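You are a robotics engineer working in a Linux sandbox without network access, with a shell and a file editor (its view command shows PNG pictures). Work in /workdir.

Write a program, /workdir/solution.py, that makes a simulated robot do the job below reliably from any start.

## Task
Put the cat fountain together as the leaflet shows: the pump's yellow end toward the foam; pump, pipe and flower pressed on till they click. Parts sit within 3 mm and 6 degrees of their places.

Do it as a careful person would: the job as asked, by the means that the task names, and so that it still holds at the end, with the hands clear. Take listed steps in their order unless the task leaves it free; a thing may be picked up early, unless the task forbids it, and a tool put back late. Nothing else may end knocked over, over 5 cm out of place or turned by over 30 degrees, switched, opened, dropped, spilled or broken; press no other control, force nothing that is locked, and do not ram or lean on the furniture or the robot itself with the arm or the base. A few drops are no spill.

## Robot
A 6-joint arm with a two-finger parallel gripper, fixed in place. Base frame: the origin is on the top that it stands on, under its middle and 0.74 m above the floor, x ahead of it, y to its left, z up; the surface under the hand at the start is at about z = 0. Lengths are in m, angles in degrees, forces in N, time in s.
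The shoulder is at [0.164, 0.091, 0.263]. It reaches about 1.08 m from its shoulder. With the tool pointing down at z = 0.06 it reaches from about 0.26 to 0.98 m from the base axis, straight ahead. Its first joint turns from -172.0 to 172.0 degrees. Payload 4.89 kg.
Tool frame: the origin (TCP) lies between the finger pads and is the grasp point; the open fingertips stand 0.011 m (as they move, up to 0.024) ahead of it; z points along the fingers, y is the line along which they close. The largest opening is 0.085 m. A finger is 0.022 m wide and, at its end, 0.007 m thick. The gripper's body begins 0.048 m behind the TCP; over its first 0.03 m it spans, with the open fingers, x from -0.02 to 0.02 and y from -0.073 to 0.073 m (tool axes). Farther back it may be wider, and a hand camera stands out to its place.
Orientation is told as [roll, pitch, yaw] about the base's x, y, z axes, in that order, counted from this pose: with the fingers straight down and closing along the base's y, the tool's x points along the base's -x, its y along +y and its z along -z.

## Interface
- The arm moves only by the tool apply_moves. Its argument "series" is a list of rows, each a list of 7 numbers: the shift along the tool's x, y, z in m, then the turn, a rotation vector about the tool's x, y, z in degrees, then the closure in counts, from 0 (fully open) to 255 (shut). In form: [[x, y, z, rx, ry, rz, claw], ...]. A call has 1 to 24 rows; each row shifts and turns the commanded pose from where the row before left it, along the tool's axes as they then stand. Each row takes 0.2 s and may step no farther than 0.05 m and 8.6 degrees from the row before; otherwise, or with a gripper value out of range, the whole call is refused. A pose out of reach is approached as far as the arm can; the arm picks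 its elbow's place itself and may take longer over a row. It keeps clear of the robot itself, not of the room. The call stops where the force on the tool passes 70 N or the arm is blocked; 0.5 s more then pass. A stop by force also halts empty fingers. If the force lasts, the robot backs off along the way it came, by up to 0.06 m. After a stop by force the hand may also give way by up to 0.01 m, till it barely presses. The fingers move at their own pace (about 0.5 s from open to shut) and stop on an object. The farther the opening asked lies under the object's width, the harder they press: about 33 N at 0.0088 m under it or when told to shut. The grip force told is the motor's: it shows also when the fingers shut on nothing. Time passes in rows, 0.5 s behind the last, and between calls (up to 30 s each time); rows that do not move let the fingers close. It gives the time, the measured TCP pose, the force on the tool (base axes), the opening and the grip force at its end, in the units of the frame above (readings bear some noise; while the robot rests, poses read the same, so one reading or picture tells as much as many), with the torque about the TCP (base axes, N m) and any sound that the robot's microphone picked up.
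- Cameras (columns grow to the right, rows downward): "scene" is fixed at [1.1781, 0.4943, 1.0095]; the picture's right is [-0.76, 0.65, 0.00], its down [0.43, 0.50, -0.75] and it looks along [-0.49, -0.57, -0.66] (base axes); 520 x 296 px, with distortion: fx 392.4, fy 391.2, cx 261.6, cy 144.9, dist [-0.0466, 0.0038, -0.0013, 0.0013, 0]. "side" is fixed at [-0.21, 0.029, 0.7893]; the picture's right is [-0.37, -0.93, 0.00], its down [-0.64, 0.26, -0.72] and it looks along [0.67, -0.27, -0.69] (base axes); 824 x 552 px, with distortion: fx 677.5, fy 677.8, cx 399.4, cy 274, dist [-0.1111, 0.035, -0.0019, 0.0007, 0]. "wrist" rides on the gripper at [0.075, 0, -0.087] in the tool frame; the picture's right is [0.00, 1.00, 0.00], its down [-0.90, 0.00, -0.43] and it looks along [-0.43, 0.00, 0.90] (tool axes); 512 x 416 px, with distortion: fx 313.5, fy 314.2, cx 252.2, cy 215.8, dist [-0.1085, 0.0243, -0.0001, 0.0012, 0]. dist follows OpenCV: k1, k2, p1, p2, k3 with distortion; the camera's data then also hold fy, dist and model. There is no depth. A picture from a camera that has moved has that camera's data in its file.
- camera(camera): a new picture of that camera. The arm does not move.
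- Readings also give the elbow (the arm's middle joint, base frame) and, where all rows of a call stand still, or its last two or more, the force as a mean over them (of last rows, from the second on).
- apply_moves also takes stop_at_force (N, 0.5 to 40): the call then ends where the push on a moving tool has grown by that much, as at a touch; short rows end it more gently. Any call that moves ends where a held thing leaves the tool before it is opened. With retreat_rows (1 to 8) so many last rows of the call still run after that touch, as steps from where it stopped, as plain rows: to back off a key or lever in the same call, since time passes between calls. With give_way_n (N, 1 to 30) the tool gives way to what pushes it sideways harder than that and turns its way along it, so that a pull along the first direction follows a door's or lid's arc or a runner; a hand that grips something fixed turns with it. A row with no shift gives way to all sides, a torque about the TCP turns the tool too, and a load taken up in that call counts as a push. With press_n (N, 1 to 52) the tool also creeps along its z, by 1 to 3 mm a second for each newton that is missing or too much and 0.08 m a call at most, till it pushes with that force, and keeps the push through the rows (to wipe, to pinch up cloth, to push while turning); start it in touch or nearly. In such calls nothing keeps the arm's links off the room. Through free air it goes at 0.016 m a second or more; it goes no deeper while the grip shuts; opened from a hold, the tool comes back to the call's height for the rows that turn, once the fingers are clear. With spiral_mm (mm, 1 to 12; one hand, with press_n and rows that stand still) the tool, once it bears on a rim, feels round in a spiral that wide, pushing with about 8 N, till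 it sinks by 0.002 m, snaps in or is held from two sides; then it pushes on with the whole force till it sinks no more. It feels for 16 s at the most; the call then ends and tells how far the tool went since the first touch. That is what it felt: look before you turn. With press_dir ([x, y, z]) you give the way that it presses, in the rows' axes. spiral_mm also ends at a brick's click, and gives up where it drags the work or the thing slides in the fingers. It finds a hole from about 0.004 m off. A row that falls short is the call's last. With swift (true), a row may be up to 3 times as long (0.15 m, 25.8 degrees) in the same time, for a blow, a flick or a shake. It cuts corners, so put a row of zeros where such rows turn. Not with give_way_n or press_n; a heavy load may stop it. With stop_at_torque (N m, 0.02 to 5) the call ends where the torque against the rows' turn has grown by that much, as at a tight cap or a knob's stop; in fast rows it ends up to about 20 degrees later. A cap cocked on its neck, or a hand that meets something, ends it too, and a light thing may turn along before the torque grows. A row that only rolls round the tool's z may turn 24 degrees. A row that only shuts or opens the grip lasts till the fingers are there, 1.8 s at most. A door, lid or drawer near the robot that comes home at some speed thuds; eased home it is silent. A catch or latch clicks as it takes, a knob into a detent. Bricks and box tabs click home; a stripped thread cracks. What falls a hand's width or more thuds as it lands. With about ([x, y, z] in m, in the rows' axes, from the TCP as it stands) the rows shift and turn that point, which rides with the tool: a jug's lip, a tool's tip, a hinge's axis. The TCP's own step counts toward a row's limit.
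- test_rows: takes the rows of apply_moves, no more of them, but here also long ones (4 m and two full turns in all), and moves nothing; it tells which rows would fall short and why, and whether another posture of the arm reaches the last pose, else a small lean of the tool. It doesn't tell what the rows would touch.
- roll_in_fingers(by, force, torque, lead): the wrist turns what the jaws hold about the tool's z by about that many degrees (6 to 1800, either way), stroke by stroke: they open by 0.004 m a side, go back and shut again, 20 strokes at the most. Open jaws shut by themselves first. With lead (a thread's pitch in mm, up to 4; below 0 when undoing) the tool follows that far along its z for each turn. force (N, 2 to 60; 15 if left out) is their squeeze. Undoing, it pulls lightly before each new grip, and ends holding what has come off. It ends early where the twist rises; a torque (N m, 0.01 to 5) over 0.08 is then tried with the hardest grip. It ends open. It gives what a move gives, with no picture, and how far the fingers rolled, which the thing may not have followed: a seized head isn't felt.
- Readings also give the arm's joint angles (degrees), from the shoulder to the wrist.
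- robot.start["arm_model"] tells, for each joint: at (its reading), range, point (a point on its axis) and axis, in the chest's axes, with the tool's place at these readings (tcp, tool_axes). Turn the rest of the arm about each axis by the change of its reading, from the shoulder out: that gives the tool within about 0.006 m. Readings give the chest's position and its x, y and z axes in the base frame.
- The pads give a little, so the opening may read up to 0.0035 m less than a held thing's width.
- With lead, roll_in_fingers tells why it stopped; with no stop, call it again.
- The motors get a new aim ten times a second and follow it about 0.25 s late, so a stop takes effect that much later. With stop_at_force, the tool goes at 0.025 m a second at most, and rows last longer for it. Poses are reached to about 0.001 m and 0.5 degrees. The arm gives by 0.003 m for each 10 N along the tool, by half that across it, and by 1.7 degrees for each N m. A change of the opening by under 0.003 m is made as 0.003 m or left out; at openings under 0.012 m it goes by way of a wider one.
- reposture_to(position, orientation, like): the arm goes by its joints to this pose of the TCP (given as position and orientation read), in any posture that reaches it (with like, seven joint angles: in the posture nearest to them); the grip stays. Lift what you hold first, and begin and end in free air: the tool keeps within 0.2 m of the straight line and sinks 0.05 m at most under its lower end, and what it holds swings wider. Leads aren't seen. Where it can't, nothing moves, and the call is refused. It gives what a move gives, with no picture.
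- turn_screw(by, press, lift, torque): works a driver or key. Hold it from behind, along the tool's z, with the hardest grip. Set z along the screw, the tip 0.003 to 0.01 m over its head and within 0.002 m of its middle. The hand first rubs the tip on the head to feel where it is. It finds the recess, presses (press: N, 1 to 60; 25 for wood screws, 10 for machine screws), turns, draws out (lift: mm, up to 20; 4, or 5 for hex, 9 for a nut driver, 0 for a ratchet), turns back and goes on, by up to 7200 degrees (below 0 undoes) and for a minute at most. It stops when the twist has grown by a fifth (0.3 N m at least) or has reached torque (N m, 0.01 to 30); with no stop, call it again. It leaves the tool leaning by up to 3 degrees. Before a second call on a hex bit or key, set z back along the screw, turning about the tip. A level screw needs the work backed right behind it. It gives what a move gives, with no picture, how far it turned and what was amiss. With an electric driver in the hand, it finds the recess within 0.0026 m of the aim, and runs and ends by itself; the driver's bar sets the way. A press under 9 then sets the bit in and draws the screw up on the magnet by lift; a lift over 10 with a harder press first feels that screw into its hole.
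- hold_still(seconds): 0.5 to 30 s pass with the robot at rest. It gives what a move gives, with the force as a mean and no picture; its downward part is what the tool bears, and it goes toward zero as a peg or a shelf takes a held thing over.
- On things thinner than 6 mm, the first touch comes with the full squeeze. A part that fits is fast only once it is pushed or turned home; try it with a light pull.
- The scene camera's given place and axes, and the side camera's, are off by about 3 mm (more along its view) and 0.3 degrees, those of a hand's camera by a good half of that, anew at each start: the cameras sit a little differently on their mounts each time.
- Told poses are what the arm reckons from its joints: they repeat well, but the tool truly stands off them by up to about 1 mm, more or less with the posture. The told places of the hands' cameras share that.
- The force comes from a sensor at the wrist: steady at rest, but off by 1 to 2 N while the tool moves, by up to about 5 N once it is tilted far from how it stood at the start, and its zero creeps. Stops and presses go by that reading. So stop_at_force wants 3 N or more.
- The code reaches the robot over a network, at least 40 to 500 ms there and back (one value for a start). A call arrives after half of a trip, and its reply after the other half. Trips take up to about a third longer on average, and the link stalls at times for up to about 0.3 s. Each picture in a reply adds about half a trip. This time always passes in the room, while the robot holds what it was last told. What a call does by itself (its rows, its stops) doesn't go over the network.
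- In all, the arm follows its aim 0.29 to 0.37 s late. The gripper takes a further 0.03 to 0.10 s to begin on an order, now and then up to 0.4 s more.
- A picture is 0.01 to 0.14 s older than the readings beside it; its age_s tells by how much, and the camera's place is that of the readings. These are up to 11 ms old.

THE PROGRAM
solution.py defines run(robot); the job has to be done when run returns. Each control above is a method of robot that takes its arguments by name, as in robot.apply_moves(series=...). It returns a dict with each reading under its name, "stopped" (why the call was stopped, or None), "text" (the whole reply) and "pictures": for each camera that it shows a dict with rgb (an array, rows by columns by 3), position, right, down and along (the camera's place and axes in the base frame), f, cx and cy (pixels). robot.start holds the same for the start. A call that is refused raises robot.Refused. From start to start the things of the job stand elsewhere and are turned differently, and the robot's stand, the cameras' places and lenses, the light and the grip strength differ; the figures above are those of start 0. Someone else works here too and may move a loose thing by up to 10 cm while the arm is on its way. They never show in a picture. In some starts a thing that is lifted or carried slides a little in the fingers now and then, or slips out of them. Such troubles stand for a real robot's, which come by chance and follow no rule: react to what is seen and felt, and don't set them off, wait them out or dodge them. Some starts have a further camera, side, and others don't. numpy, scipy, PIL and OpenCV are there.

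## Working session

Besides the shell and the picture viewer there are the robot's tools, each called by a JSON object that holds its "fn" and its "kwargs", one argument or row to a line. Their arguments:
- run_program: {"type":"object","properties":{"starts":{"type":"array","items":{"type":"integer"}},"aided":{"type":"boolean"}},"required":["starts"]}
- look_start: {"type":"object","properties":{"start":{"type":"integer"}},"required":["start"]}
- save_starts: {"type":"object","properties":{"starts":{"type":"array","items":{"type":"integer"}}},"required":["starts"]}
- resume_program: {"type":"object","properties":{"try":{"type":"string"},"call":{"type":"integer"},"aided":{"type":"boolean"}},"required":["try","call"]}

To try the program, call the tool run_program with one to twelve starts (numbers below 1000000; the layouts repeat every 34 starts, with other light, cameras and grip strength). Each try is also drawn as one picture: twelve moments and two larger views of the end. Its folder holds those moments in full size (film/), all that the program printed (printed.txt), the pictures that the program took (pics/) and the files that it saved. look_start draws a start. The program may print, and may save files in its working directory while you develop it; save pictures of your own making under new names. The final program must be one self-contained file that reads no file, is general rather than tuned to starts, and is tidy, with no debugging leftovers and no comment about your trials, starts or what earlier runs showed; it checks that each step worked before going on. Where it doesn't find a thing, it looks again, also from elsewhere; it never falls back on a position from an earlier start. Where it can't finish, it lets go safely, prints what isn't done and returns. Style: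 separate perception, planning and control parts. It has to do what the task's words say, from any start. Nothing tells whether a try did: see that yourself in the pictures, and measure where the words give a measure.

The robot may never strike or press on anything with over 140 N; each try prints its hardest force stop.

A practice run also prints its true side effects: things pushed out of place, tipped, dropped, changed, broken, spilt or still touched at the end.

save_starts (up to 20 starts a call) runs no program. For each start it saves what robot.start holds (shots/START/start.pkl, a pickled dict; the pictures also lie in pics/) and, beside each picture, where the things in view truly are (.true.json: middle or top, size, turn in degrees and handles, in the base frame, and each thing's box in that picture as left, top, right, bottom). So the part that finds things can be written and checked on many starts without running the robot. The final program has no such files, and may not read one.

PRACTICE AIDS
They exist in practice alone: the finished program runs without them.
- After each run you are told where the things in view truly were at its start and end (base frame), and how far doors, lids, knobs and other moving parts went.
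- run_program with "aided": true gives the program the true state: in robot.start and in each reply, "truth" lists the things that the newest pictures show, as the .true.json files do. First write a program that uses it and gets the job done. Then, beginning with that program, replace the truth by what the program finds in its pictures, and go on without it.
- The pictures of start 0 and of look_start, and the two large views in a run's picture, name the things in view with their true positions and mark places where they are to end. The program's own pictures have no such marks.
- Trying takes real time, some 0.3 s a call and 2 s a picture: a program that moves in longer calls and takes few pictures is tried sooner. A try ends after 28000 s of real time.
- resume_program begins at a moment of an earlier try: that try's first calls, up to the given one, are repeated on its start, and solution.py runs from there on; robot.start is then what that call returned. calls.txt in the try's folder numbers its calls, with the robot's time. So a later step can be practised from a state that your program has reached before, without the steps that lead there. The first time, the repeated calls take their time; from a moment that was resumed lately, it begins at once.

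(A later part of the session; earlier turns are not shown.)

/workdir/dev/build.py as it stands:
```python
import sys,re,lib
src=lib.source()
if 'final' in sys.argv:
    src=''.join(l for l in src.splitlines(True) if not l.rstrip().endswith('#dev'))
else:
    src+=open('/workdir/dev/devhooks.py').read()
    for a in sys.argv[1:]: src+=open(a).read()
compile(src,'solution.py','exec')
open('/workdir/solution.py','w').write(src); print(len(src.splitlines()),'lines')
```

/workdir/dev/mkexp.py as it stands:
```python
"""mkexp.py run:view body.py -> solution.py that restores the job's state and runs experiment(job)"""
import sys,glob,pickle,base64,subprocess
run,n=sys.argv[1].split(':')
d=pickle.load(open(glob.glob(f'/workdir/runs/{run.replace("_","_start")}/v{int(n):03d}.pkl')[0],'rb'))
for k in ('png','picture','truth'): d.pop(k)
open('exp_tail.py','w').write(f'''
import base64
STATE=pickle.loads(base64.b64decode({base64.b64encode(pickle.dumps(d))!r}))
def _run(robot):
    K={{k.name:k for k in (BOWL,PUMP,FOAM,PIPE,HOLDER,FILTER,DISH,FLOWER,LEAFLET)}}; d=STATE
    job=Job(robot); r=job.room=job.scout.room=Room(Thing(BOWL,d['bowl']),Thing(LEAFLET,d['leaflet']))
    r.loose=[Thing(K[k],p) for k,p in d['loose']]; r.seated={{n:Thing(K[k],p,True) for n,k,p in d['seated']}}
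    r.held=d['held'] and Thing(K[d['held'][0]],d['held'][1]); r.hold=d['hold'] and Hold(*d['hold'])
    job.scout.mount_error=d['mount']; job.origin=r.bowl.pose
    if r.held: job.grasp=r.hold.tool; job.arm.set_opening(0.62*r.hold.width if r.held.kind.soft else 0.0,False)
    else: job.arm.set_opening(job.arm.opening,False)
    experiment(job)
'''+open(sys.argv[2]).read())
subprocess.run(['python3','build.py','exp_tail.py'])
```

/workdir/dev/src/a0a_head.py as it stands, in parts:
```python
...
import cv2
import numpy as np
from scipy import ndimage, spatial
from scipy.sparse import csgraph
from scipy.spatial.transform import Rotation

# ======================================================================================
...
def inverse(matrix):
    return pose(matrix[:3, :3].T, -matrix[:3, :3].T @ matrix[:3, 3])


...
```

```bash
cd /workdir/dev && cat src/a7_arm.py src/a8_scout.py
```

```text
# ======================================================================================
# Control: the arm
# ======================================================================================

class Setback(Exception):
    """Something went wrong in a way that looking again may mend."""


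class Arm:
    """Moves the hand. Rows build on the commanded pose, so that is tracked here as the aim."""

    def __init__(self, robot):
        self.robot, self.claw = robot, 0
        self.clicks = self.pops = 0
        self._read(robot.start)
        self.aim = self.tool

    def _read(self, reply):
        rotation = Rotation.from_euler("xyz", reply["orientation"], degrees=True).as_matrix()
        self.tool = pose(rotation, reply["position"]) @ POINTING_DOWN
        self.opening, self.force = reply["grip_width"], np.array(reply["contact_force"])
        self.grip_force = reply["finger_force"]  #dev
        self.stopped = reply.get("stopped")
        self.clicks += bool(re.search("heard:.*(snap|click)", reply.get("text", "")))
        self.pops += bool(re.search("heard:.*pop", reply.get("text", "")))
        log_reply(self, reply)  #dev

    def _send(self, tools, **options):
        steps = [inverse(a) @ b for a, b in zip([self.aim] + tools, tools)]
        rows = [[*map(float, step[:3, 3]), *map(float, rotation_vector(step)), self.claw] for step in steps]
        self._read(self.robot.apply_moves(series=rows, **options))
        self.aim = self.tool if self.stopped else tools[-1]

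    def follow(self, tools):
        """Goes through free air, a row for each pose, and comes to rest."""
        tools = tools + tools[-1:]
        for first in range(0, len(tools), 24):
            self._send(tools[first:first + 24])
            if self.stopped or distance(self.aim, self.tool) > 0.008:
                self.aim = self.tool
                raise Setback(f"the arm stopped on its way ({self.stopped})")
        astray = distance(self.aim, self.tool) > 0.002 or turn_between(self.aim, self.tool) > 1
        self.aim = between(self.aim, self.tool, 1.0 if astray else 0.3)

    def move(self, goal, length=0.02):
        self.follow(straight(self.aim, goal, length))

    def feel(self, goal, force=4.0, length=0.003):
        """Goes straight toward the goal until it touches something; tells whether it did."""
        start = self.aim
        way = goal[:3, 3] - start[:3, 3]
        self._send(straight(start, goal, max(length, np.linalg.norm(way) / 23)), stop_at_force=force)
        if self.stopped and "row's line" in self.stopped:
            self.aim = between(start, goal, (self.tool[:3, 3] - start[:3, 3]) @ way / (way @ way))
        return bool(self.stopped)

    def press_till_click(self, force, depth):
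        """Pushes down step by step, up to this force and depth, and eases off.

        It ends at the first click, unless a joint has popped open that may need a click of its own.
        """
        start, clicks, top, rest = self.aim, self.clicks, self.tool[2, 3], self.force[2]
        for _ in range(12):
            self._send([raised(self.aim, -0.001), raised(self.aim, -0.002)])
            log("push", self.force, (top - self.tool[2, 3]) * 1e3)  #dev
            done = self.clicks > clicks and not self.pops
            sunk = top - self.tool[2, 3] > depth + 0.002 * self.pops
            if done or sunk or self.stopped or self.force[2] - rest > force:
                break
        self._send(straight(self.aim, self.tool if self.stopped else raised(start, self.tool[2, 3] - top), 0.004))

    def set_opening(self, opening, wait=True):
        self.claw = int(np.clip(round(255 * (1 - opening / WIDEST)), 0, 255))
        if wait:
            self.wait()

    def wait(self):
        self._send([self.aim])

    def asked_opening(self):
        return WIDEST * (1 - self.claw / 255)


# ======================================================================================
# Control: looking
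# ======================================================================================

class Scout:
    """Carries the hand camera about, and keeps the record of the room up to date."""

    def __init__(self, robot, arm):
        self.robot, self.arm = robot, arm
        self.mount = inverse(arm.tool) @ told_camera(robot.start["pictures"]["wrist"])
        self.room = None
        self.phantoms = []
        self.leaflet_views = []

    def shoot(self):
        picture = self.robot.camera(camera="wrist")["pictures"]["wrist"]
        view = View(picture, self.arm.tool @ self.mount, self.arm.tool, self.arm.opening)
        if self.room and self.room.held:
            self.room.held.pose = self.arm.tool @ inverse(self.room.hold.tool)
        log_view(self, picture, view)  #dev
        return view

    def space(self):
        return free_space(self.room, self.arm.asked_opening())

    def travel(self, goal):
        route = self.space().route(self.arm.aim, goal)
        if route is None:
            raise Setback("there is no clear way")
        self.arm.follow(route)

    def look_at(self, point, span, subject=None, unlike=()):
        """A picture of a point from about this far, or None if the camera cannot get there."""
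        space = self.space()
        for scale in (1.0, 0.8, 1.25):
            for tool in viewpoints(self.room, space, self.arm.aim, point, scale * span, subject, unlike)[:3]:
                route = space.route(self.arm.aim, tool)
                if route:
                    self.arm.follow(route)
                    return self.shoot()
        return None

    def find_room(self):
        """Finds the bowl and the leaflet by the fixed cameras, else by turning the hand where it is."""
        pictures = self.robot.start["pictures"]
        views = [View(picture, told_camera(picture)) for name, picture in pictures.items() if name != "wrist"]
        home = self.arm.aim
        for yaw in (0, 70, 140, -70, -140, None):
            landmarks = find_landmarks(views)
            if landmarks:
                self.room = Room(*landmarks)
                return
            if yaw is not None and Space([], WIDEST).least_clearance(home, home @ turn(Z, yaw)) > 0:
                self.arm.move(home @ turn(Z, yaw))
                views.append(self.shoot())
                self.arm.move(home)
        raise Setback("the bowl and the leaflet were not found")

    def measure_bowl(self):
        """Looks at the empty bowl from three sides, which also tells how the camera sits on the hand."""
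        room, views = self.room, []
        for span in (0.27, 0.22, 0.3):
            centre = moved(room.bowl.pose, (0, 0, 0.04))
            view = self.look_at(centre, span, room.bowl, [view.tool for view in views])
            if view is None:
                raise Setback("the bowl cannot be looked at")
            found = Overhead(view, centre, 0.25, 0.002, room.screens(room.bowl)).find(BOWL)
            log("bowl", [round(float(f.score), 2) for f in found], found and off_truth(BOWL, found[0].pose))  #dev
            if found and found[0].score > 0.3:
                views = [other for other in views if distance(found[0].pose, room.bowl.pose) < 0.012] + [view]
                room.bowl.pose = levelled(found[0].pose)
        if len(views) < 2:
            raise Setback("the bowl is not where it seemed to be")
        screens = room.screens(room.bowl)
        fits = [calibrate(views, Thing(BOWL, room.bowl.pose @ turn(Z, yaw)), screens) for yaw in (0, 180)]
        correction, found = max(fits, key=lambda fit: fit[1].score)
        log("mount", correction[:3, 3] * 1e3, rotation_vector(correction), [f[1].score for f in fits], off_truth(BOWL, found.pose))  #dev
        self.mount, room.bowl.pose = self.mount @ correction, found.pose

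    def search(self, near, spread, lost=None):
        """Looks over the table, from a point outward, until a lost kind, or else all that is missing, is found."""
        room, known, sightings = self.room, list(self.room.loose), []

        def is_over():
            return lost not in room.missing() if lost else not room.missing()

        for span in (0.28,) if lost else (0.42, 0.28):
            coverage = Coverage(room, near, spread)
            while (point := coverage.next_point(span)) is not None:
                view = self.look_at(point, span)
                if view is None:
                    continue
                self.track_leaflet(view)
                coverage.cover(view, span)
                room.loose = list(known)
                sightings += self.weighed(spot_parts(view, room, point))
                clear = room.admit(sightings)
                log("missing", [k.name for k in room.missing()], clear)  #dev
                if clear and is_over():
                    return
            if is_over():
                return

    def search_perches(self, kind, near):
        """Looks for a fallen part in the bowl, and on and against the other parts."""
        room, best = self.room, (0.0, None)
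        for perch in sorted([room.bowl] + room.loose, key=lambda thing: distance(thing.pose, near)):
            view = self.look_at(moved(perch.pose, (0, 0, 0.03)), 0.28, perch)
            if view:
                best = max([best] + self.weighed(spot_perched(view, room, kind, perch)), key=lambda pair: pair[0])
            if best[0] > 0.6:
                break
        if best[0] > 0.35:
            room.loose.append(best[1])

    def weighed(self, sightings):
        """A sighting counts for less where an earlier one has come to nothing."""
        def doubts(thing):
            return sum(other.kind is thing.kind and distance(other.pose, thing.pose) < 0.02 for other in self.phantoms)

        return [(score * 0.7 ** doubts(thing), thing) for score, thing in sightings]

    def confirm(self, thing):
        """Measures a loose part from where the hand is, and tells whether it lies just as it did before."""
        before, found = thing.pose, measure_lying(self.shoot(), self.room, thing)
        if found.score < 0.85 * thing.kind.plain:
            self.room.loose.remove(thing)
            self.phantoms.append(thing)
            raise Setback("the part is not where it was seen")
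        thing.pose = found.pose
        if distance(before, thing.pose) > 0.012 or turn_between(before, thing.pose) > 12:
            raise Setback("the part has been moved")
        return distance(before, thing.pose) < 0.0025 and turn_between(before, thing.pose) < 3

    def track_leaflet(self, view):
        """Makes the leaflet's pose more exact with the first few pictures that show it."""
        if len(self.leaflet_views) < 5 and share_seen(view, LEAFLET.shape, self.room.leaflet.pose) > 0.1:
            self.leaflet_views.append(view)
            self.room.leaflet.pose = measure_leaflet(self.leaflet_views, self.room)

    def track_fountain(self, view):
        """Follows the bowl in a picture, if it shows there; tells whether it stands where it stood."""
        before, found = self.room.bowl.pose, measure_fountain(view, self.room, self.room.bowl.pose)
        if found and found.score < 0.3:
            found = max(found, find_fountain(view, self.room) or found, key=lambda sighting: sighting.score)
            if found.score < 0.3:
                return False
        if found:
            self.room.move_fountain(found.pose)
        return distance(before, self.room.bowl.pose) < 0.008

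    def review_fountain(self):
        """Looks at the bowl from farther off, and from other sides if need be."""
        room, tools = self.room, []
        for span in (0.26, 0.34, 0.42):
            view = self.look_at(moved(room.bowl.pose, (0, 0, 0.07)), span, room.bowl, tools)
            if view and (self.track_fountain(view) or self.track_fountain(view)):
                return view
            tools.append(self.arm.aim)
        raise Setback("the bowl was not found again")
```

```bash
cd /workdir/dev && cat src/a9_job.py; cat devhooks.py 2>/dev/null | head -60; ls
```

```text
# ======================================================================================
# Control: the job
# ======================================================================================

class Job:
    """Fetches and fits the parts one after the other, and mends what goes wrong."""

    ATTEMPTS = 10
    # Where a part is tried over its seat, one after the other: x, y and yaw.
    TRIALS = [(0.0, 0.0, 0.0)] + [(size * x, size * y, yaw) for size, yaw in ((0.0007, 0.0), (0.0008, 0.3), (0.0016, -0.3))
                                  for x, y in ((0, 1), (0, -1), (1, 0), (-1, 0))]

    def __init__(self, robot):
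        self.arm = Arm(robot)
        self.scout = Scout(robot, self.arm)
        self.room = None
        self.done = []
        self.grasp = None      # the tool in the held part's frame, as last known for sure
        self.origin = None     # where the part in work was last on the table
        self.banned = []       # tool poses from which a pick has failed

    def assemble(self):
        self.arm.set_opening(WIDEST, wait=False)
        self.scout.find_room()
        self.room = self.scout.room
        self.persist("bowl", self.scout.measure_bowl)
        self.persist("parts", lambda: self.scout.search(self.room.bowl.pose[:3, 3], 0.5))
        for step in STEPS:
            self.origin, self.banned = self.room.bowl.pose, []
            self.persist(step.name, lambda: self.fit(step))
            if step.kind.knob:
                self.persist(step.name, lambda: self.press_home(step))
            if step.kind is FLOWER:
                self.persist(step.name, lambda: self.turn_square(step))
            self.done.append(step.name)

    def persist(self, name, action):
        for _ in range(self.ATTEMPTS):
            try:
                return action()
            except Setback as setback:
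                print(f"{name}: {setback}")
                self.recover()
        raise Setback(f"gave up on the {name}")

    def fit(self, step):
        """Brings a step's part to its seat, by way of stopovers where that is needed."""
        for _ in range(4):
            if step.name in self.room.seated:
                return
            thing = self.locate(step.kind)
            transfer, direct = plan_transfer(self.room, thing, step, self.banned)
            if transfer is None:
                self.banned, self.room.berth = [], max(0.002, self.room.berth - 0.005)
                self.room.loose.remove(thing)
                raise Setback("there is no way to take the part there")
            log("PLAN", step.name, direct, transfer.cost, tilt(thing.pose @ transfer.hold.tool), tilt(transfer.target @ transfer.hold.tool))  #dev
            self.take(thing, transfer)
            if direct:
                return self.insert(step, transfer.target)
            self.put_down(transfer.target)
        raise Setback("the part does not come to lie as it should")

    def locate(self, kind):
        """The nearest part of a kind. If none is found, the whole table is looked over afresh."""
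        room = self.room
        if kind in room.missing():
            self.scout.search(self.origin[:3, 3], 0.15, kind)
        if kind in room.missing() and kind in room.fallen:
            self.scout.search_perches(kind, self.origin)
        if not any(thing.kind is kind for thing in room.loose):
            room.loose = []
            room.fallen.add(kind)
            self.scout.search(self.origin[:3, 3], 0.5)
        things = [thing for thing in room.loose if thing.kind is kind]
        if not things:
            raise Setback("the part was not found")
        return min(things, key=lambda thing: distance(thing.pose, self.origin))

    # Taking a part

    def take(self, thing, transfer):
        arm, scout, room, hold = self.arm, self.scout, self.room, transfer.hold
        self.origin, rise = thing.pose, rise_from(room, thing)
        arm.set_opening(transfer.opening, wait=False)
        space, pick = scout.space(), thing.pose @ hold.tool
        back = next((back for back in (0.11, 0.08, 0.06) if space.least_clearance(
            pick @ shift(z=-back), pick @ shift(z=-BACK_OFF)) > 0.002), BACK_OFF)
        self.banned.append(pick)
        scout.travel(pick @ shift(z=-back))
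        scout.confirm(thing)
        for _ in range(3):
            arm.move(thing.pose @ hold.tool @ shift(z=-BACK_OFF))
            if scout.confirm(thing):
                break
        self.origin, pick = thing.pose, thing.pose @ hold.tool
        arm.move(pick @ shift(z=0.005 - BACK_OFF))
        if arm.feel(pick, 6.0, 0.005):
            arm.move(pick @ shift(z=-BACK_OFF))
            raise Setback("the fingers met something")
        arm.set_opening(0.62 * hold.width if thing.kind.soft else 0.0)
        log("gripped", arm.opening, hold.width, arm.grip_force)  #dev
        if not self.grips(thing.kind, hold):
            arm.set_opening(transfer.opening)
            arm.move(pick @ shift(z=-BACK_OFF))
            raise Setback("the fingers did not close on the part")
        self.banned.pop()
        room.loose.remove(thing)
        miss = inverse(pick) @ arm.tool
        self.grasp = hold.tool @ shift(miss[0, 3], 0.0, miss[2, 3]) @ turn(Y, rotation_vector(miss)[1])
        room.held, room.hold, thing.perched = thing, hold._replace(tool=self.grasp), False
        arm.follow(plan_lift(scout.space(), arm.aim, rise))
        self.check_hold()

    def grips(self, kind, hold):
        if kind.soft:
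            return self.arm.opening > self.arm.asked_opening() + 0.0008
        return abs(self.arm.opening - hold.width + 0.001) < 0.004

    def check_hold(self):
        """Measures the part in the fingers and gives the picture; it is a setback if the part is gone."""
        room, view = self.room, self.scout.shoot()
        found, slid = measure_held(view, room, view.tool @ inverse(self.grasp))
        if slid or found.score < 0.25:
            self.arm.wait()
        if not self.grips(room.held.kind, room.hold):
            self.origin = room.held.pose
            self.abandon()
            raise Setback("the part has left the fingers")
        if found.score >= 0.25:
            room.held.pose = found.pose
            room.hold = room.hold._replace(tool=inverse(found.pose) @ view.tool)
            swing = turn_between(self.grasp, room.hold.tool)
            self.grasp = room.hold.tool if slid else self.grasp
            if swing > 22:
                raise Setback("the part has swung round in the fingers")
        return view

    def abandon(self):
        """Gives up the held part. What is still between the fingers is first lowered on to what is beneath it."""
        arm, room = self.arm, self.room
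        room.fallen.add(room.held.kind)
        room.held = None
        if arm.opening > arm.asked_opening() + 0.002:
            for _ in range(8):
                if arm.feel(raised(arm.aim, -0.04)):
                    break
            arm.set_opening(arm.opening + 0.012)
        arm.move(plan_retreat(self.scout.space(), arm.aim))

    # Putting it down

    def let_go(self, opening):
        arm, room, thing = self.arm, self.room, self.room.held
        thing.pose = arm.tool @ inverse(room.hold.tool)
        arm.set_opening(opening)
        room.held = None
        return thing

    def put_down(self, place):
        """Leaves the held part on the table, at this place if it can be, else at a free one nearby."""
        arm, room, kind = self.arm, self.room, self.room.held.kind
        place, opening = plan_release(room.hold, resting_sites(room, kind, place))
        if place is None:
            raise Setback("there is no place to put the part down")
        self.scout.travel(lifted(place @ room.hold.tool))
        self.check_hold()
        arm.move(raised(place, 0.012) @ room.hold.tool)
        arm.feel(raised(place, -0.008) @ room.hold.tool, 4.0, 0.002)
        thing = self.let_go(opening)
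        thing.pose = self.origin = place
        room.loose.append(thing)
        arm.move(arm.aim @ shift(z=-BACK_OFF), 0.015)

    def insert(self, step, planned):
        """Carries the held part over its seat, feeds it in, lets go and looks at the result."""
        arm, room, kind = self.arm, self.room, step.kind
        variant = inverse(room.seat(step)) @ planned
        hover = hover_height(kind, planned)
        self.scout.travel(plan_peek(self.scout.space(), kind, raised(planned, hover), room.hold))
        self.check_both()
        arm.move(raised(room.seat(step) @ variant, hover) @ room.hold.tool)
        level = kind.entry
        for trial in self.TRIALS:
            arm.move(raised(room.seat(step) @ variant, level + 0.008) @ room.hold.tool)
            self.check_both()
            seat = room.seat(step) @ variant
            _, opening = plan_release(room.hold, [seat_site(room, step, seat, room.obstacles())])
            if opening is None:
                raise Setback("the part cannot go in as it is held")
            clicks = arm.clicks
            level = self.feed(kind, seat @ flat_pose(*trial), level + 0.003)
            if level is None:
                break
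        else:
            raise Setback("the part does not go in")
        if kind.knob and arm.clicks == clicks and tilt(arm.aim) < 15:
            arm.press_till_click(38.0, 0.004)
        thing = self.let_go(opening)
        thing.clicked = arm.clicks > clicks
        room.loose.append(thing)
        arm.move(arm.aim @ shift(z=-BACK_OFF), 0.015)
        self.inspect(step, thing)

    def check_both(self):
        """Measures the held part and the bowl in one picture."""
        if not self.scout.track_fountain(self.check_hold()):
            raise Setback("the bowl has been moved")

    def feed(self, kind, seat, height):
        """Lowers the held part from this height. Gives None if it goes in, else the height at which it catches."""
        arm, hold = self.arm, self.room.hold
        arm.move(raised(seat, height) @ hold.tool)
        for force in kind.pushes:
            touched = arm.feel(raised(seat, -0.006) @ hold.tool, force, 0.001 if kind.soft else 0.002)
            error = inverse(seat) @ arm.tool @ inverse(hold.tool)
            log("touch", kind.name, error[:3, 3] * 1e3, rotation_vector(error), arm.force, touched)  #dev
            if not touched:
                raise Setback("the part has not met its seat")
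            if error[2, 3] < (0.0035 if kind.knob else 0.0024):
                return None
        if not kind.large:
            return kind.entry
        self.check_hold()  # a large part swings in the fingers where its edge catches
        return float(np.clip(error[2, 3], 0.003, kind.entry))

    def inspect(self, step, thing):
        """Looks at a part that was left in the bowl, and records it as seated if it is."""
        arm, room = self.arm, self.room
        if self.scout.space().least_clearance(arm.aim, raised(arm.aim, 0.04)) > 0.002:
            arm.move(raised(arm.aim, 0.04))
        view = self.scout.shoot()
        flat = measure_flat(view, room, thing, nearest_variant(step.kind, room.seat(step), thing.pose))
        askew = measure_askew(view, thing, room.screens(thing))
        room.loose.remove(thing)
        room.seated[step.name], thing.pose = thing, flat.pose
        self.scout.track_fountain(view)
        thing.pose = nearest_variant(step.kind, flat.pose, room.bowl.pose)
        log("CHECK", step.name, *[x for f in (flat, askew) for e in [inverse(nearest_variant(step.kind, room.bowl.pose @ step.seat, f.pose)) @ f.pose] for x in (e[:3, 3] * 1e3, rotation_vector(e), f.score)], thing.clicked)  #dev
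        needed = max(0.25, (0.95 if step.kind.large else 0.7) * askew.score)
        sits = any(found.score > needed and room.is_seat(step, found.pose) for found in (flat, askew))
        if not sits and not thing.clicked:
            del room.seated[step.name]
            thing.pose, thing.perched = askew.pose, True
            room.loose.append(thing)
            raise Setback("the part does not sit right")

    def press_home(self, step):
        """Presses on a part that has not clicked yet with the shut fingertips."""
        arm, thing = self.arm, self.room.seated[step.name]
        if thing.clicked:
            return
        tool = plan_press(self.room, thing)
        if tool is None:
            raise Setback("the fingertips cannot get at the part")
        self.scout.travel(raised(tool, 0.03))
        arm.set_opening(0.0)
        clicks = arm.clicks
        arm.move(raised(tool, 0.008))
        if arm.feel(raised(tool, -0.006)) and arm.clicks == clicks:
            log("top", (arm.tool[2, 3] - tool[2, 3]) * 1e3)  #dev
            arm.press_till_click(45.0, 0.005)
        thing.clicked = arm.clicks > clicks
        if thing.clicked and step.base:
            thing.pose = nearest_variant(step.kind, self.room.seat(step), thing.pose)
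        arm.move(raised(tool, 0.03), 0.01)
        arm.set_opening(0.05, wait=False)
        self.scout.review_fountain()
        if not thing.clicked:
            raise Setback("the part has not clicked")

    def turn_square(self, step):
        """A round joint clicks at any angle, so the part is turned afterwards if it is not square with the bowl."""
        arm, room, thing = self.arm, self.room, self.room.seated[step.name]
        view = self.scout.review_fountain()
        seat = nearest_variant(step.kind, room.seat(step), thing.pose)
        thing.pose = max((measure_flat(view, room, thing, seat @ turn(Z, yaw)) for yaw in (0, -20, 20)),
                         key=lambda found: found.score).pose
        seat = pose(nearest_variant(step.kind, seat, thing.pose)[:3, :3], thing.pose[:3, 3])
        log("SQUARE", rotation_vector(inverse(seat) @ thing.pose)[2], off_truth(FLOWER, thing.pose))  #dev
        if turn_between(seat, thing.pose) < 3:
            return
        source, target = (Site(step.kind, where, room.obstacles(thing), 0.001) for where in (thing.pose, seat))
        transfer = best_transfer(step.kind.holds, source, [target])
        if transfer is None:
            raise Setback("the fingers cannot get at the part")
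        arm.set_opening(transfer.opening, wait=False)
        self.scout.travel(thing.pose @ transfer.hold.tool @ shift(z=-BACK_OFF))
        if not arm.feel(thing.pose @ transfer.hold.tool, 6.0, 0.005):
            arm.set_opening(0.0)
            arm.move(seat @ transfer.hold.tool)
            arm.set_opening(transfer.opening)
        arm.move(arm.aim @ shift(z=-BACK_OFF), 0.015)
        raise Setback("the part sat crooked")

    # After a setback

    def recover(self):
        """Gets the hand empty and clear again."""
        for _ in range(4):
            try:
                if self.room.held:
                    self.check_hold()
                    rise = rise_from(self.room, self.room.held)
                    if rise:
                        self.arm.move(raised(self.arm.aim, rise), 0.01)
                    self.put_down(self.origin)
                    self.scout.review_fountain()
                if self.scout.space().clearance(self.arm.aim) < 0.01:
                    self.arm.move(plan_retreat(self.scout.space(), self.arm.aim))
                return
            except Setback as setback:
                print(f"then: {setback}")
        raise Setback("the hand could not be freed")

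    def finish(self):
        """Lets go of what is still held, low over whatever is beneath it, and draws the hand back."""
        arm = self.arm
        try:
            if self.room and self.room.held:
                self.abandon()
            if self.room and self.scout.space().least_clearance(arm.aim, raised(arm.aim, 0.08)) > 0:
                arm.move(raised(arm.aim, 0.08))
        except Setback as setback:
            print(f"drawing back: {setback}")


def run(robot):
    job = Job(robot)
    try:
        job.assemble()
    except (Setback, robot.Refused) as reason:
        print(f"Stopped: {reason}")
    job.finish()
    undone = [step.name for step in STEPS if step.name not in job.done]
    print("Not done: " + ", ".join(undone) if undone else "The fountain is put together.")


# ---- dev hooks
import pickle, time
np.set_printoptions(suppress=True, precision=2, linewidth=200)
NAMES={'fountain bowl':'bowl','fountain pump':'pump','foam strainer':'foam','riser pipe':'pipe','filter holder':'holder','carbon filter':'filter','drinking dish':'dish','flower spout':'flower'}
DEV = dict(truth={}, n=0, t=0.0)
def log(*a):
    _print(f"[{DEV['t']:.0f}]", *[round(float(x), 2) if isinstance(x, (float, np.floating)) else x for x in a], flush=True, file=DEV.get('file'))
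import builtins; _print = builtins.print
def note_truth(reply):
    T = reply.get('truth') or []
    T = T.get('things', []) if isinstance(T, dict) else T
    for t in T:
        if t.get('name') in NAMES:
            L = DEV['truth'].setdefault(NAMES[t['name']], [])
            L.insert(0, t); del L[(6 if t['name'] == 'carbon filter' else 1):]
def log_reply(arm, reply):
    DEV['t'] = reply.get('time_s', 0.0); note_truth(reply)
    known = ('time_s', 'position', 'orientation', 'contact_force', 'ft_torque', 'grip_width', 'finger_force', 'joint', 'elbow', 'chest', 'mean force', 'truth')
    extra = [l for l in reply.get('text', '').split('\n') if l.strip() and not l.startswith(known)]
    if extra and DEV['t']: log('   >', ' / '.join(extra)[:420].replace("the commanded pose now lies on the row's line, as far along as the tool got", ''))
def off_truth(kind, where):
    L = DEV['truth'].get(kind.name)
    if not L: return None
    c = moved(where, (0, 0, {'pipe': .0375}.get(kind.name, 0.0)))
    t = min(L, key=lambda t: np.linalg.norm(c[:2] - t['centre'][:2]))
    yaw = heading(where[:2, 2] if abs(where[2, 2]) < .5 else where[:2, 0])
    return '%.1f,%.1f,%.0f' % (*((c[:2] - t['centre'][:2]) * 1e3), wrap(yaw - t['yaw'], 360 if abs(where[2, 2]) < .5 else kind.period))
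def log_view(job, picture, view):
    import sys; label = sys._getframe(2).f_code.co_name + "<" + sys._getframe(3).f_code.co_name
    DEV['n'] += 1; r = job.room or Room(Thing(BOWL, shift(9)), Thing(LEAFLET, shift(9)))
    pickle.dump(dict(picture={k: v for k, v in picture.items() if k != 'rgb'}, png=cv2.imencode('.png', picture['rgb'])[1], tool=view.tool, opening=view.opening, camera=view.camera, label=label,
        bowl=r.bowl.pose, leaflet=r.leaflet.pose, loose=[(t.kind.name, t.pose) for t in r.loose], seated=[(n, t.kind.name, t.pose) for n, t in r.seated.items()],
        held=r.held and (r.held.kind.name, r.held.pose), hold=r.hold and tuple(r.hold), truth={k: list(v) for k, v in DEV['truth'].items()}), open('v%03d.pkl' % DEV['n'], 'wb'))
    log('view', DEV['n'], label)
class Spy:
    def __init__(s, robot): s.r = robot
    def __getattr__(s, name): return getattr(s.r, name)
    def camera(s, **k):
        d = s.r.camera(**k); note_truth(d); return d
_run = run
def run(robot):
    global print
    DEV['file'] = open('log.txt', 'w')
    def print(*a): _print(*a); _print(*a, file=DEV['file'], flush=True)
    _run(Spy(robot))
a.png
b.png
ba.py
ba2.py
brief.sh
build.py
c.png
common.py
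crop.py
d.png
devhooks.py
e.py
exl.py
exp1.py
exp2.py
exp3.py
exp_tail.py
explore_lib.py
h1.txt
h2.txt
kin.py
lay.py
layouts.txt
leaflets.pkl
lib.py
m2.py
mkexp.py
move.txt
move1.txt
plain.txt
proto_models.py
rect.py
selfcol.py
sheet0.png
sheet1.png
sheet2.png
show.sh
slides.py
spot_after.txt
spot_before.txt
src
src_v1
src_v2
src_v3
sub.py
t_admit.py
t_col.py
t_cols.py
t_dbg.py
t_dbg2.py
t_find.py
t_flat.py
t_held.py
t_hit.py
t_hit2.py
t_hue.py
t_leaf.py
t_leaf2.py
t_pipe.py
t_plan.py
t_pole.py
t_rigid.py
t_self.py
t_settle.py
t_slips.py
t_sliver.py
t_spot.py
t_stand.py
t_true_hold.py
t_yaw.py
tumble.txt
tumble1.txt
vis.py
vw.py
```

```bash
cd /workdir/dev && python3 - <<'E'
s=open('mkexp.py').read()
s=s.replace("for k in ('png','picture','truth'): d.pop(k)","""import numpy as np
from scipy.spatial.transform import Rotation
if 'camera' not in d:
    p=d['picture']; c=np.eye(4); c[:3,:3]=Rotation.from_matrix(np.column_stack([p['right'],p['down'],p['along']])).as_matrix(); c[:3,3]=p['position']; d['camera']=c@d['mount']
for k in ('png','picture','truth'): d.pop(k)""")
s=s.replace("job.scout.mount_error=d['mount']","job.scout.mount=inverse(d['tool'])@d['camera']")
open('mkexp.py','w').write(s)
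E
cat plain.txt; cat show.sh brief.sh
```

```text
#!/bin/bash
# show.sh 009_37
sed -e "/> hardest press[^/]*\/ stops so far: [0-9]*$/d" -e "s/np.float64//g" -e "s/stopped in row [0-9]*: the force on the tool changed by as much as was asked;.*/TOUCH/" /workdir/runs/${1/_/_start}/log.txt | awk '/\] view /{v=$3; next} {if(v){printf "v%s ",v; v=""} print}'
#!/bin/bash
for d in /workdir/runs/$1*; do echo "== $(basename $d)"; sed -e 's/np.float64//g' $d/log.txt | grep -E "${2:-^[^[]|CHECK|slid|snap|mount|landmarks|left the tool|thud|top }" | cut -c1-170; done
```

{"fn": "run_program", "kwargs": {
  "starts": [60],
  "aided": true
}}

```text
start 60: the program ran to its end; ended at 2105 s after 1338 calls; force stops 0; side effects: none; picture: runs/021_start60/film.png
truly, at the start (base frame, m): fountain bowl middle [0.557, -0.133, 0.035], turned -15.0 degrees; foam strainer middle [0.77, -0.213, 0.014], turned -28.0 degrees; filter holder middle [0.286, -0.225, 0.015], turned -81.0 degrees; carbon filter middle [0.561, -0.295, 0.008], turned 62.0 degrees; carbon filter middle [0.157, -0.423, 0.008], turned -128.0 degrees; drinking dish middle [0.807, -0.34, 0.017], turned 6.0 degrees; fountain pump middle [0.847, -0.485, 0.02], turned -118.0 degrees; riser pipe middle [0.242, -0.067, 0.038], turned -168.0 degrees; flower spout middle [0.135, -0.3, 0.014], turned -109.0 degrees; long oak board middle [-0.02, -0.37, 0.008], turned 179.0 degrees; leaflet middle [0.543, -0.542, 0.133], turned -179.0 degrees
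truly, at the end (base frame, m): fountain bowl middle [0.556, -0.135, 0.035], turned -14.0 degrees; foam strainer middle [0.593, -0.144, 0.02], turned 166.0 degrees; filter holder middle [0.348, -0.298, 0.015], turned 0.0 degrees; carbon filter middle [0.561, -0.295, 0.008], turned 62.0 degrees; carbon filter middle [0.157, -0.423, 0.008], turned -128.0 degrees; drinking dish middle [0.807, -0.34, 0.017], turned 6.0 degrees; fountain pump middle [0.556, -0.135, 0.026], turned -14.0 degrees; riser pipe middle [0.556, -0.135, 0.076], turned -150.0 degrees; flower spout middle [0.135, -0.3, 0.014], turned -109.0 degrees
foam: the part does not go in
foam: the part does not go in
foam: the part does not go in
foam: the part does not go in
filter holder: the part does not go in
filter holder: the part does not go in
filter holder: the part does not go in
filter holder: the part does not go in
filter holder: the part does not go in
filter holder: the part does not go in
filter holder: the part does not go in
filter holder: the part does not go in
filter holder: the part does not go in
filter holder: the part does not go in
Stopped: gave up on the filter holder
Not done: filter holder, first filter, second filter, dish, flower
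```

```bash
cd /workdir/dev && cat plain.txt; ./show.sh 021_60 | cut -c1-200 | head -150
```

```text
0  10
1  7
2  6
3  7
4  8
5  8
6 pipe:0.1(0/0)>> 14
7  8
8  7
9  8
10  9
11  7
12 pipe:0.1(0/0)>> 13
13  7
14 pipe:0.1(0/0)>> filter:0.8(20/20) 13
15  7
16 pipe:0.2(0/0)>> 13
17  9
18  8
19 foam:1.0(20/20)>> pipe:2.3(17/17)>> 14
20 pipe:2.1(26/26)>> 14
21  11
22 filter:2.0(35/35)>> 8
23 pipe:0.5(0/0)>> 12
24  7
25  9
26  8
27 pipe:0.0(0/0)>> 13
28 foam:1.1(25/25)>> 10
29  12
30 pipe:0.2(0/0)>> 12
31  7
32  7
33 pipe:0.2(5/5)>> 12
[0] landmarks 0.47 0.82 0.7,-7.2,-1
v1 [10] bowl [0.71, 0.54, 0.54, 0.4] 3.7,1.4,0
v2 [16] bowl [0.71, 0.56, 0.5, 0.39] -0.2,-1.2,1
v3 [21] bowl [0.36, 0.3, 0.25, 0.24] -3.3,0.8,0
[21] mount [-0.41 -1.32  0.21] [ 0.13 -0.15  0.  ] [(0.613198134978072), (0.48556174137473307)] 1.3,0.4,0
v4 [25] leaflet [-10.09   8.71   0.28] 0.88 50
[25] spot [('filter', 0.8, '0.7,1.7,-0'), ('foam', 0.79, '2.5,2.7,2'), ('pump', 0.77, '3.7,0.2,-1'), ('pump', 0.29, '-13.7,14.7,-22'), ('dish', 0.44, '3.5,1.5,0'), ('pipe', 0.22, '115.2,-198.5,-98'), 
[25] missing ['pipe', 'holder', 'filter', 'flower'] False
v5 [34] leaflet [ 3.33 -0.68 -0.04] 0.79 123
[34] spot [('holder', 0.66, '0.9,2.3,0'), ('filter', 0.79, '-0.7,-0.2,-0'), ('filter', 0.67, '3.7,2.3,-0'), ('flower', 0.77, '-1.2,1.3,-0'), ('pipe', 0.56, '0.5,-3.3,3'), ('pipe', 0.42, '45.4,-154.8,3
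[34] missing [] False
v6 [48] spot [('foam', 0.83, '-1.7,1.6,0'), ('dish', 0.38, '-2.8,2.5,-1'), ('pipe', 0.21, '948.7,52.1,3'), ('pipe', 0.21, '647.9,-226.0,84'), ('pipe', 0.2, '651.3,-221.7,101'), ('pipe', 0.2, '628.0,-1
[48] missing [] False
v7 [60] spot [('pipe', 0.45, '-139.3,196.0,3')]
[60] missing [] False
v8 [71] leaflet [-2.03  0.09  0.54] 0.59 232
[71] spot [('holder', 0.68, '-1.4,1.9,-0'), ('holder', 0.62, '-20.9,-1.2,0'), ('filter', 0.29, '0.2,1.4,-0'), ('pipe', 0.32, '91.4,-240.0,-2'), ('pipe', 0.26, '97.8,-98.5,-98'), ('pipe', 0.25, '99.7,-
[71] missing [] False
v9 [80] leaflet [-0.08 -1.17  0.44] 0.54 268
[80] spot [('pump', 0.78, '1.5,1.9,1'), ('dish', 0.58, '2.6,1.9,-0')]
[80] missing [] True
[80] PLAN pump True 0.78 15.01 15.0
v10 [96] lying pump 0.58 -0.7,0.6,0 2.5
v11 [98] lying pump 0.63 -0.6,0.8,1 0.22
[104] gripped 0.04 0.04 32.7
v12 [107] held pump fast [-0.22 -0.69 -0.43] [ 0.04 -0.31 -0.11] [0.55 0.59 0.55 0.6  0.62]
v13 [112] held pump fast [-0.25 -0.68 -0.45] [ 0.01 -0.32 -0.15] [0.61 0.65 0.58 0.66 0.67]
[112] fountain [-1.84 -0.04 -0.45  0.77] 0.67 308 -0.5,0.8,-0
v14 [116] held pump fast [-0.72 -0.55 -0.36] [ 0.01 -0.38 -0.04] [0.5  0.56 0.49 0.54 0.57]
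[116] fountain [ 0.89  0.01  0.04 -0.04] 0.45 100 0.4,0.6,-0
[121]    > TOUCH
[121] touch pump [0.87 0.17 2.48] [-0.01 -0.34  0.16] [-0.9 -0.9  1.2] True
[122] push [ 0.6 -2.3  5. ] 0.1
[124] push [ 0.2 -1.8 10.3] 0.2
[125] push [-0.8 -1.2 15.3] 0.3
[126]    > heard: snap
[126] push [-2.5 -0.7 18.1] 1.2
v15 [133] fountain [-0.21  0.07  0.06  0.72] 0.48 546 0.2,0.7,-0
[133] CHECK pump [ 0.94 -0.44  0.  ] [ 0.    0.   -0.74] 0.59 [3.47 1.18 1.04] [  2.99 -10.88   0.7 ] 0.69 True
[133] PLAN foam True 0.46 0.01 0.0
v16 [137] lying foam 0.86 -0.1,-0.1,-0 2.37
v17 [140] lying foam 0.87 0.4,-0.1,0 0.49
[147] gripped 0.03 0.04 13.8
v18 [149] held foam fast [-0.78 -0.5  -0.13] [ 0.03  0.03 -0.03] [0.73 0.73 0.73 0.77 0.77]
v19 [157] held foam fast [-0.76 -0.55 -0.11] [-0.    0.03 -0.03] [0.78 0.77 0.78 0.8  0.82]
[157] fountain [0.11 2.   0.26 0.13] 0.6 413 0.8,2.6,0
v20 [161] held foam fast [-0.8  -0.65 -0.12] [ 0.02  0.04 -0.04] [0.74 0.74 0.74 0.78 0.8 ]
[161] fountain [-4.06 -0.23  0.34  0.06] 0.39 285 -3.2,3.4,1
[165]    > TOUCH
[165] touch foam [0.31 0.33 8.42] [ 0.22 -0.07 -0.38] [0.  0.  1.2] True
v21 [167] held foam fast [-0.78 -0.57 -0.12] [-0.    0.04 -0.02] [0.75 0.75 0.74 0.79 0.81]
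[167] fountain [-0.08 -0.17 -0.05  0.01] 0.38 291 -3.3,3.3,0
[171]    > TOUCH
[171] touch foam [ 0.01 -0.35  8.71] [-0.3   0.13  0.15] [0.3 0.2 1.4] True
v22 [172] held foam fast [-0.78 -0.56 -0.12] [-0.01  0.04 -0.02] [0.73 0.73 0.72 0.77 0.8 ]
[172] fountain [ 0.19 -0.14  0.16  0.19] 0.38 292 -3.2,3.1,1
[176]    > TOUCH
[176] touch foam [-0.27  0.61  8.41] [ 0.19 -0.07 -0.02] [ 0.1 -0.2  1.3] True
v23 [178] held foam fast [-0.77 -0.55 -0.12] [-0.    0.04 -0.02] [0.76 0.76 0.75 0.79 0.81]
[178] fountain [-0.05  0.2  -0.1   0.15] 0.38 293 -3.2,3.3,1
[182]    > TOUCH
[182] touch foam [0.26 0.48 8.62] [ 0.2  -0.07  0.08] [-0.7 -0.4  1.1] True
v24 [183] held foam fast [-0.77 -0.58 -0.12] [-0.01  0.04 -0.02] [0.75 0.75 0.74 0.78 0.81]
[183] fountain [-0.11 -0.1   0.    0.23] 0.38 292 -3.3,3.3,1
[187]    > TOUCH
[187] touch foam [0.42 0.27 8.52] [ 0.19 -0.07 -0.33] [ 0.  -0.3  1.5] True
v25 [189] held foam fast [-0.78 -0.57 -0.12] [-0.    0.04 -0.02] [0.75 0.75 0.74 0.79 0.81]
[189] fountain [ 0.24  0.21 -0.1   0.14] 0.37 293 -3.0,3.4,0
[193]    > TOUCH
[193] touch foam [ 0.15 -0.19  8.41] [-0.3   0.13 -0.12] [ 0.2 -0.3  1.6] True
v26 [194] held foam fast [-0.77 -0.55 -0.12] [-0.    0.04 -0.02] [0.75 0.75 0.74 0.78 0.8 ]
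[194] fountain [-0.09 -0.15  0.03  0.25] 0.37 292 -3.1,3.3,0
[198]    > TOUCH
[198] touch foam [-0.05 -0.18  8.41] [ 0.1  -0.07 -0.05] [ 0.  -0.2  1.8] True
v27 [200] held foam fast [-0.78 -0.59 -0.12] [ 0.    0.04 -0.02] [0.75 0.75 0.74 0.79 0.81]
[200] fountain [-0.15  0.21  0.07  0.19] 0.38 293 -3.2,3.5,1
[204]    > TOUCH
[204] touch foam [-0.38 -0.03  8.32] [ 0.2  -0.07 -0.22] [ 0.1 -0.2  1.6] True
v28 [205] held foam fast [-0.78 -0.58 -0.12] [-0.    0.04 -0.02] [0.75 0.75 0.74 0.79 0.81]
[205] fountain [ 0.3  -0.36  0.03  0.15] 0.37 291 -3.0,3.1,1
[209]    > TOUCH
[209] touch foam [-0.21  0.33  8.42] [ 0.2  -0.07 -0.26] [ 0.2 -0.1  1.2] True
v29 [211] held foam fast [-0.77 -0.56 -0.12] [-0.    0.04 -0.01] [0.76 0.75 0.75 0.79 0.81]
[211] fountain [-0.36 -0.05  0.03  0.16] 0.36 290 -3.4,3.1,1
[215]    > TOUCH
[215] touch foam [0.11 0.19 8.21] [-0.3   0.13 -0.09] [-0.1  0.4  1.2] True
v30 [216] held foam fast [-0.78 -0.57 -0.12] [-0.    0.04 -0.03] [0.74 0.74 0.73 0.77 0.8 ]
[216] fountain [ 0.26  0.59 -0.13  0.2 ] 0.38 295 -3.0,3.7,0
[220]    > TOUCH
[220] touch foam [ 0.05 -0.28  8.61] [ 0.2  -0.07 -0.05] [-0.3  1.   0.9] True
v31 [222] held foam fast [-0.78 -0.56 -0.12] [-0.    0.04 -0.02] [0.75 0.75 0.74 0.79 0.81]
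[222] fountain [-0.26 -0.27  0.08  0.21] 0.37 290 -3.3,3.5,1
[226]    > TOUCH
[226] touch foam [0.59 0.14 7.01] [ 0.2  -0.17 -0.03] [ 0.8 -0.1 -0.1] True
v32 [227] held foam fast [-0.79 -0.55 -0.12] [-0.    0.04 -0.01] [0.74 0.74 0.73 0.77 0.8 ]
[227] fountain [ 0.18 -0.25  0.11  0.05] 0.39 295 -3.2,3.2,1
[232]    > TOUCH
[232] touch foam [ 0.48 -0.48  8.31] [-0.3   0.03  0.35] [0.1 0.3 1. ] True
foam: the part does not go in
v33 [232] held foam fast [-0.82 -0.56 -0.13] [-0.    0.04 -0.02] [0.73 0.73 0.71 0.77 0.8 ]
v34 [243] held foam fast [-0.77 -0.52 -0.14] [ 0.03  0.04 -0.04] [0.76 0.75 0.75 0.79 0.81]
[248]    > TOUCH
v35 [254] fountain [ 2.85 -1.58 -0.52  0.43] 0.61 531 -0.8,0.9,0
[254] PLAN foam True 0.46 0.03 0.0
v36 [258] lying foam 0.87 0.7,0.5,0 0.88
v37 [260] lying foam 0.87 0.9,0.1,-0 0.39
[267] gripped 0.03 0.04 13.3
v38 [269] held foam fast [-0.6  -0.49 -0.12] [ 0.04  0.06 -0.04] [0.73 0.73 0.72 0.77 0.8 ]
v39 [278] held foam fast [-0.54 -0.56 -0.11] [ 0.01  0.07 -0.04] [0.77 0.78 0.77 0.8  0.82]
[278] fountain [0.98 2.12 0.25 0.13] 0.61 426 0.7,2.7,0
v40 [282] held foam fast [-0.61 -0.58 -0.1 ] [ 0.02  0.05 -0.04] [0.72 0.73 0.72 0.77 0.79]
[282] fountain [-4.26 -0.39  0.16  0.16] 0.39 288 -3.5,3.4,1
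[286]    > TOUCH
[286] touch foam [0.33 0.13 8.09] [ 0.02  0.   -0.11] [0.1 0.2 1.2] True
v41 [287] held foam fast [-0.6  -0.52 -0.1 ] [ 0.01  0.05 -0.02] [0.76 0.77 0.75 0.79 0.82]
[287] fountain [ 0.17 -0.23  0.26  0.16] 0.42 296 -3.4,3.2,1
[292]    > TOUCH
[292] touch foam [-0.44 -0.23  8.29] [ 0.01 -0.    0.11] [0.1 0.4 0.9] True
v42 [293] held foam fast [-0.59 -0.52 -0.11] [ 0.01  0.05 -0.02] [0.76 0.77 0.76 0.79 0.82]
[293] fountain [ 0.01  0.05 -0.22  0.05] 0.39 292 -3.4,3.2,1
[297]    > TOUCH
[297] touch foam [0.08 0.06 8.19] [ 0.01 -0.   -0.17] [-0.4  0.1  1.4] True
v43 [299] held foam fast [-0.6  -0.55 -0.1 ] [ 0.    0.05 -0.02] [0.75 0.76 0.75 0.78 0.81]
[299] fountain [-0.01  0.16 -0.01  0.17] 0.38 293 -3.4,3.4,1
[303]    > TOUCH
[303] touch foam [-0.56  0.19  8.59] [ 0.   -0.   -0.16] [0.  0.4 1. ] True
v44 [304] held foam fast [-0.59 -0.51 -0.11] [ 0.01  0.05 -0.02] [0.76 0.77 0.76 0.79 0.82]
[304] fountain [-0.22  0.11 -0.05  0.23] 0.39 293 -3.6,3.5,1
[308]    > TOUCH
[308] touch foam [ 0.08 -0.49  8.29] [ 0.01 -0.   -0.11] [ 0.  -0.6  1.7] True
v45 [310] held foam fast [-0.61 -0.52 -0.1 ] [ 0.01  0.05 -0.02] [0.75 0.77 0.75 0.78 0.81]
[310] fountain [0.32 0.12 0.03 0.05] 0.4 296 -3.2,3.6,1
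[314]    > TOUCH
[314] touch foam [-0.1   0.04  8.29] [0.01 0.   0.05] [0.2 0.2 0.3] True
v46 [315] held foam fast [-0.6  -0.54 -0.1 ] [ 0.01  0.05 -0.02] [0.75 0.76 0.75 0.79 0.81]
[315] fountain [-0.3  -0.49  0.18  0.14] 0.4 296 -3.6,3.2,1
[319]    > TOUCH
[319] touch foam [0.61 0.05 8.29] [ 0.01  0.   -0.12] [-0.4  0.4  0.6] True
v47 [321] held foam fast [-0.6  -0.54 -0.1 ] [ 0.    0.05 -0.02] [0.75 0.76 0.74 0.78 0.81]
[321] fountain [-0.04  0.13 -0.06  0.16] 0.39 293 -3.6,3.3,1
[325]    > TOUCH
[325] touch foam [0.14 0.06 8.19] [ 0.    0.   -0.07] [-0.1  0.1  0.9] True
v48 [326] held foam fast [-0.59 -0.53 -0.1 ] [ 0.01  0.05 -0.02] [0.75 0.76 0.75 0.78 0.81]
[326] fountain [ 0.27  0.04 -0.06  0.15] 0.4 292 -3.4,3.3,1
[331]    > TOUCH
[331] touch foam [ 0.43 -0.32  8.39] [ 0.01  0.   -0.  ] [-0.6 -0.2  0.6] True
v49 [332] held foam fast [-0.59 -0.55 -0.1 ] [ 0.    0.05 -0.02] [0.75 0.77 0.75 0.79 0.82]
[332] fountain [-0.24  0.03  0.1   0.09] 0.39 293 -3.6,3.4,1
[336]    > TOUCH
[336] touch foam [-0.18  0.26  8.29] [ 0. -0.  0.] [ 0.7 -0.3  1.4] True
```

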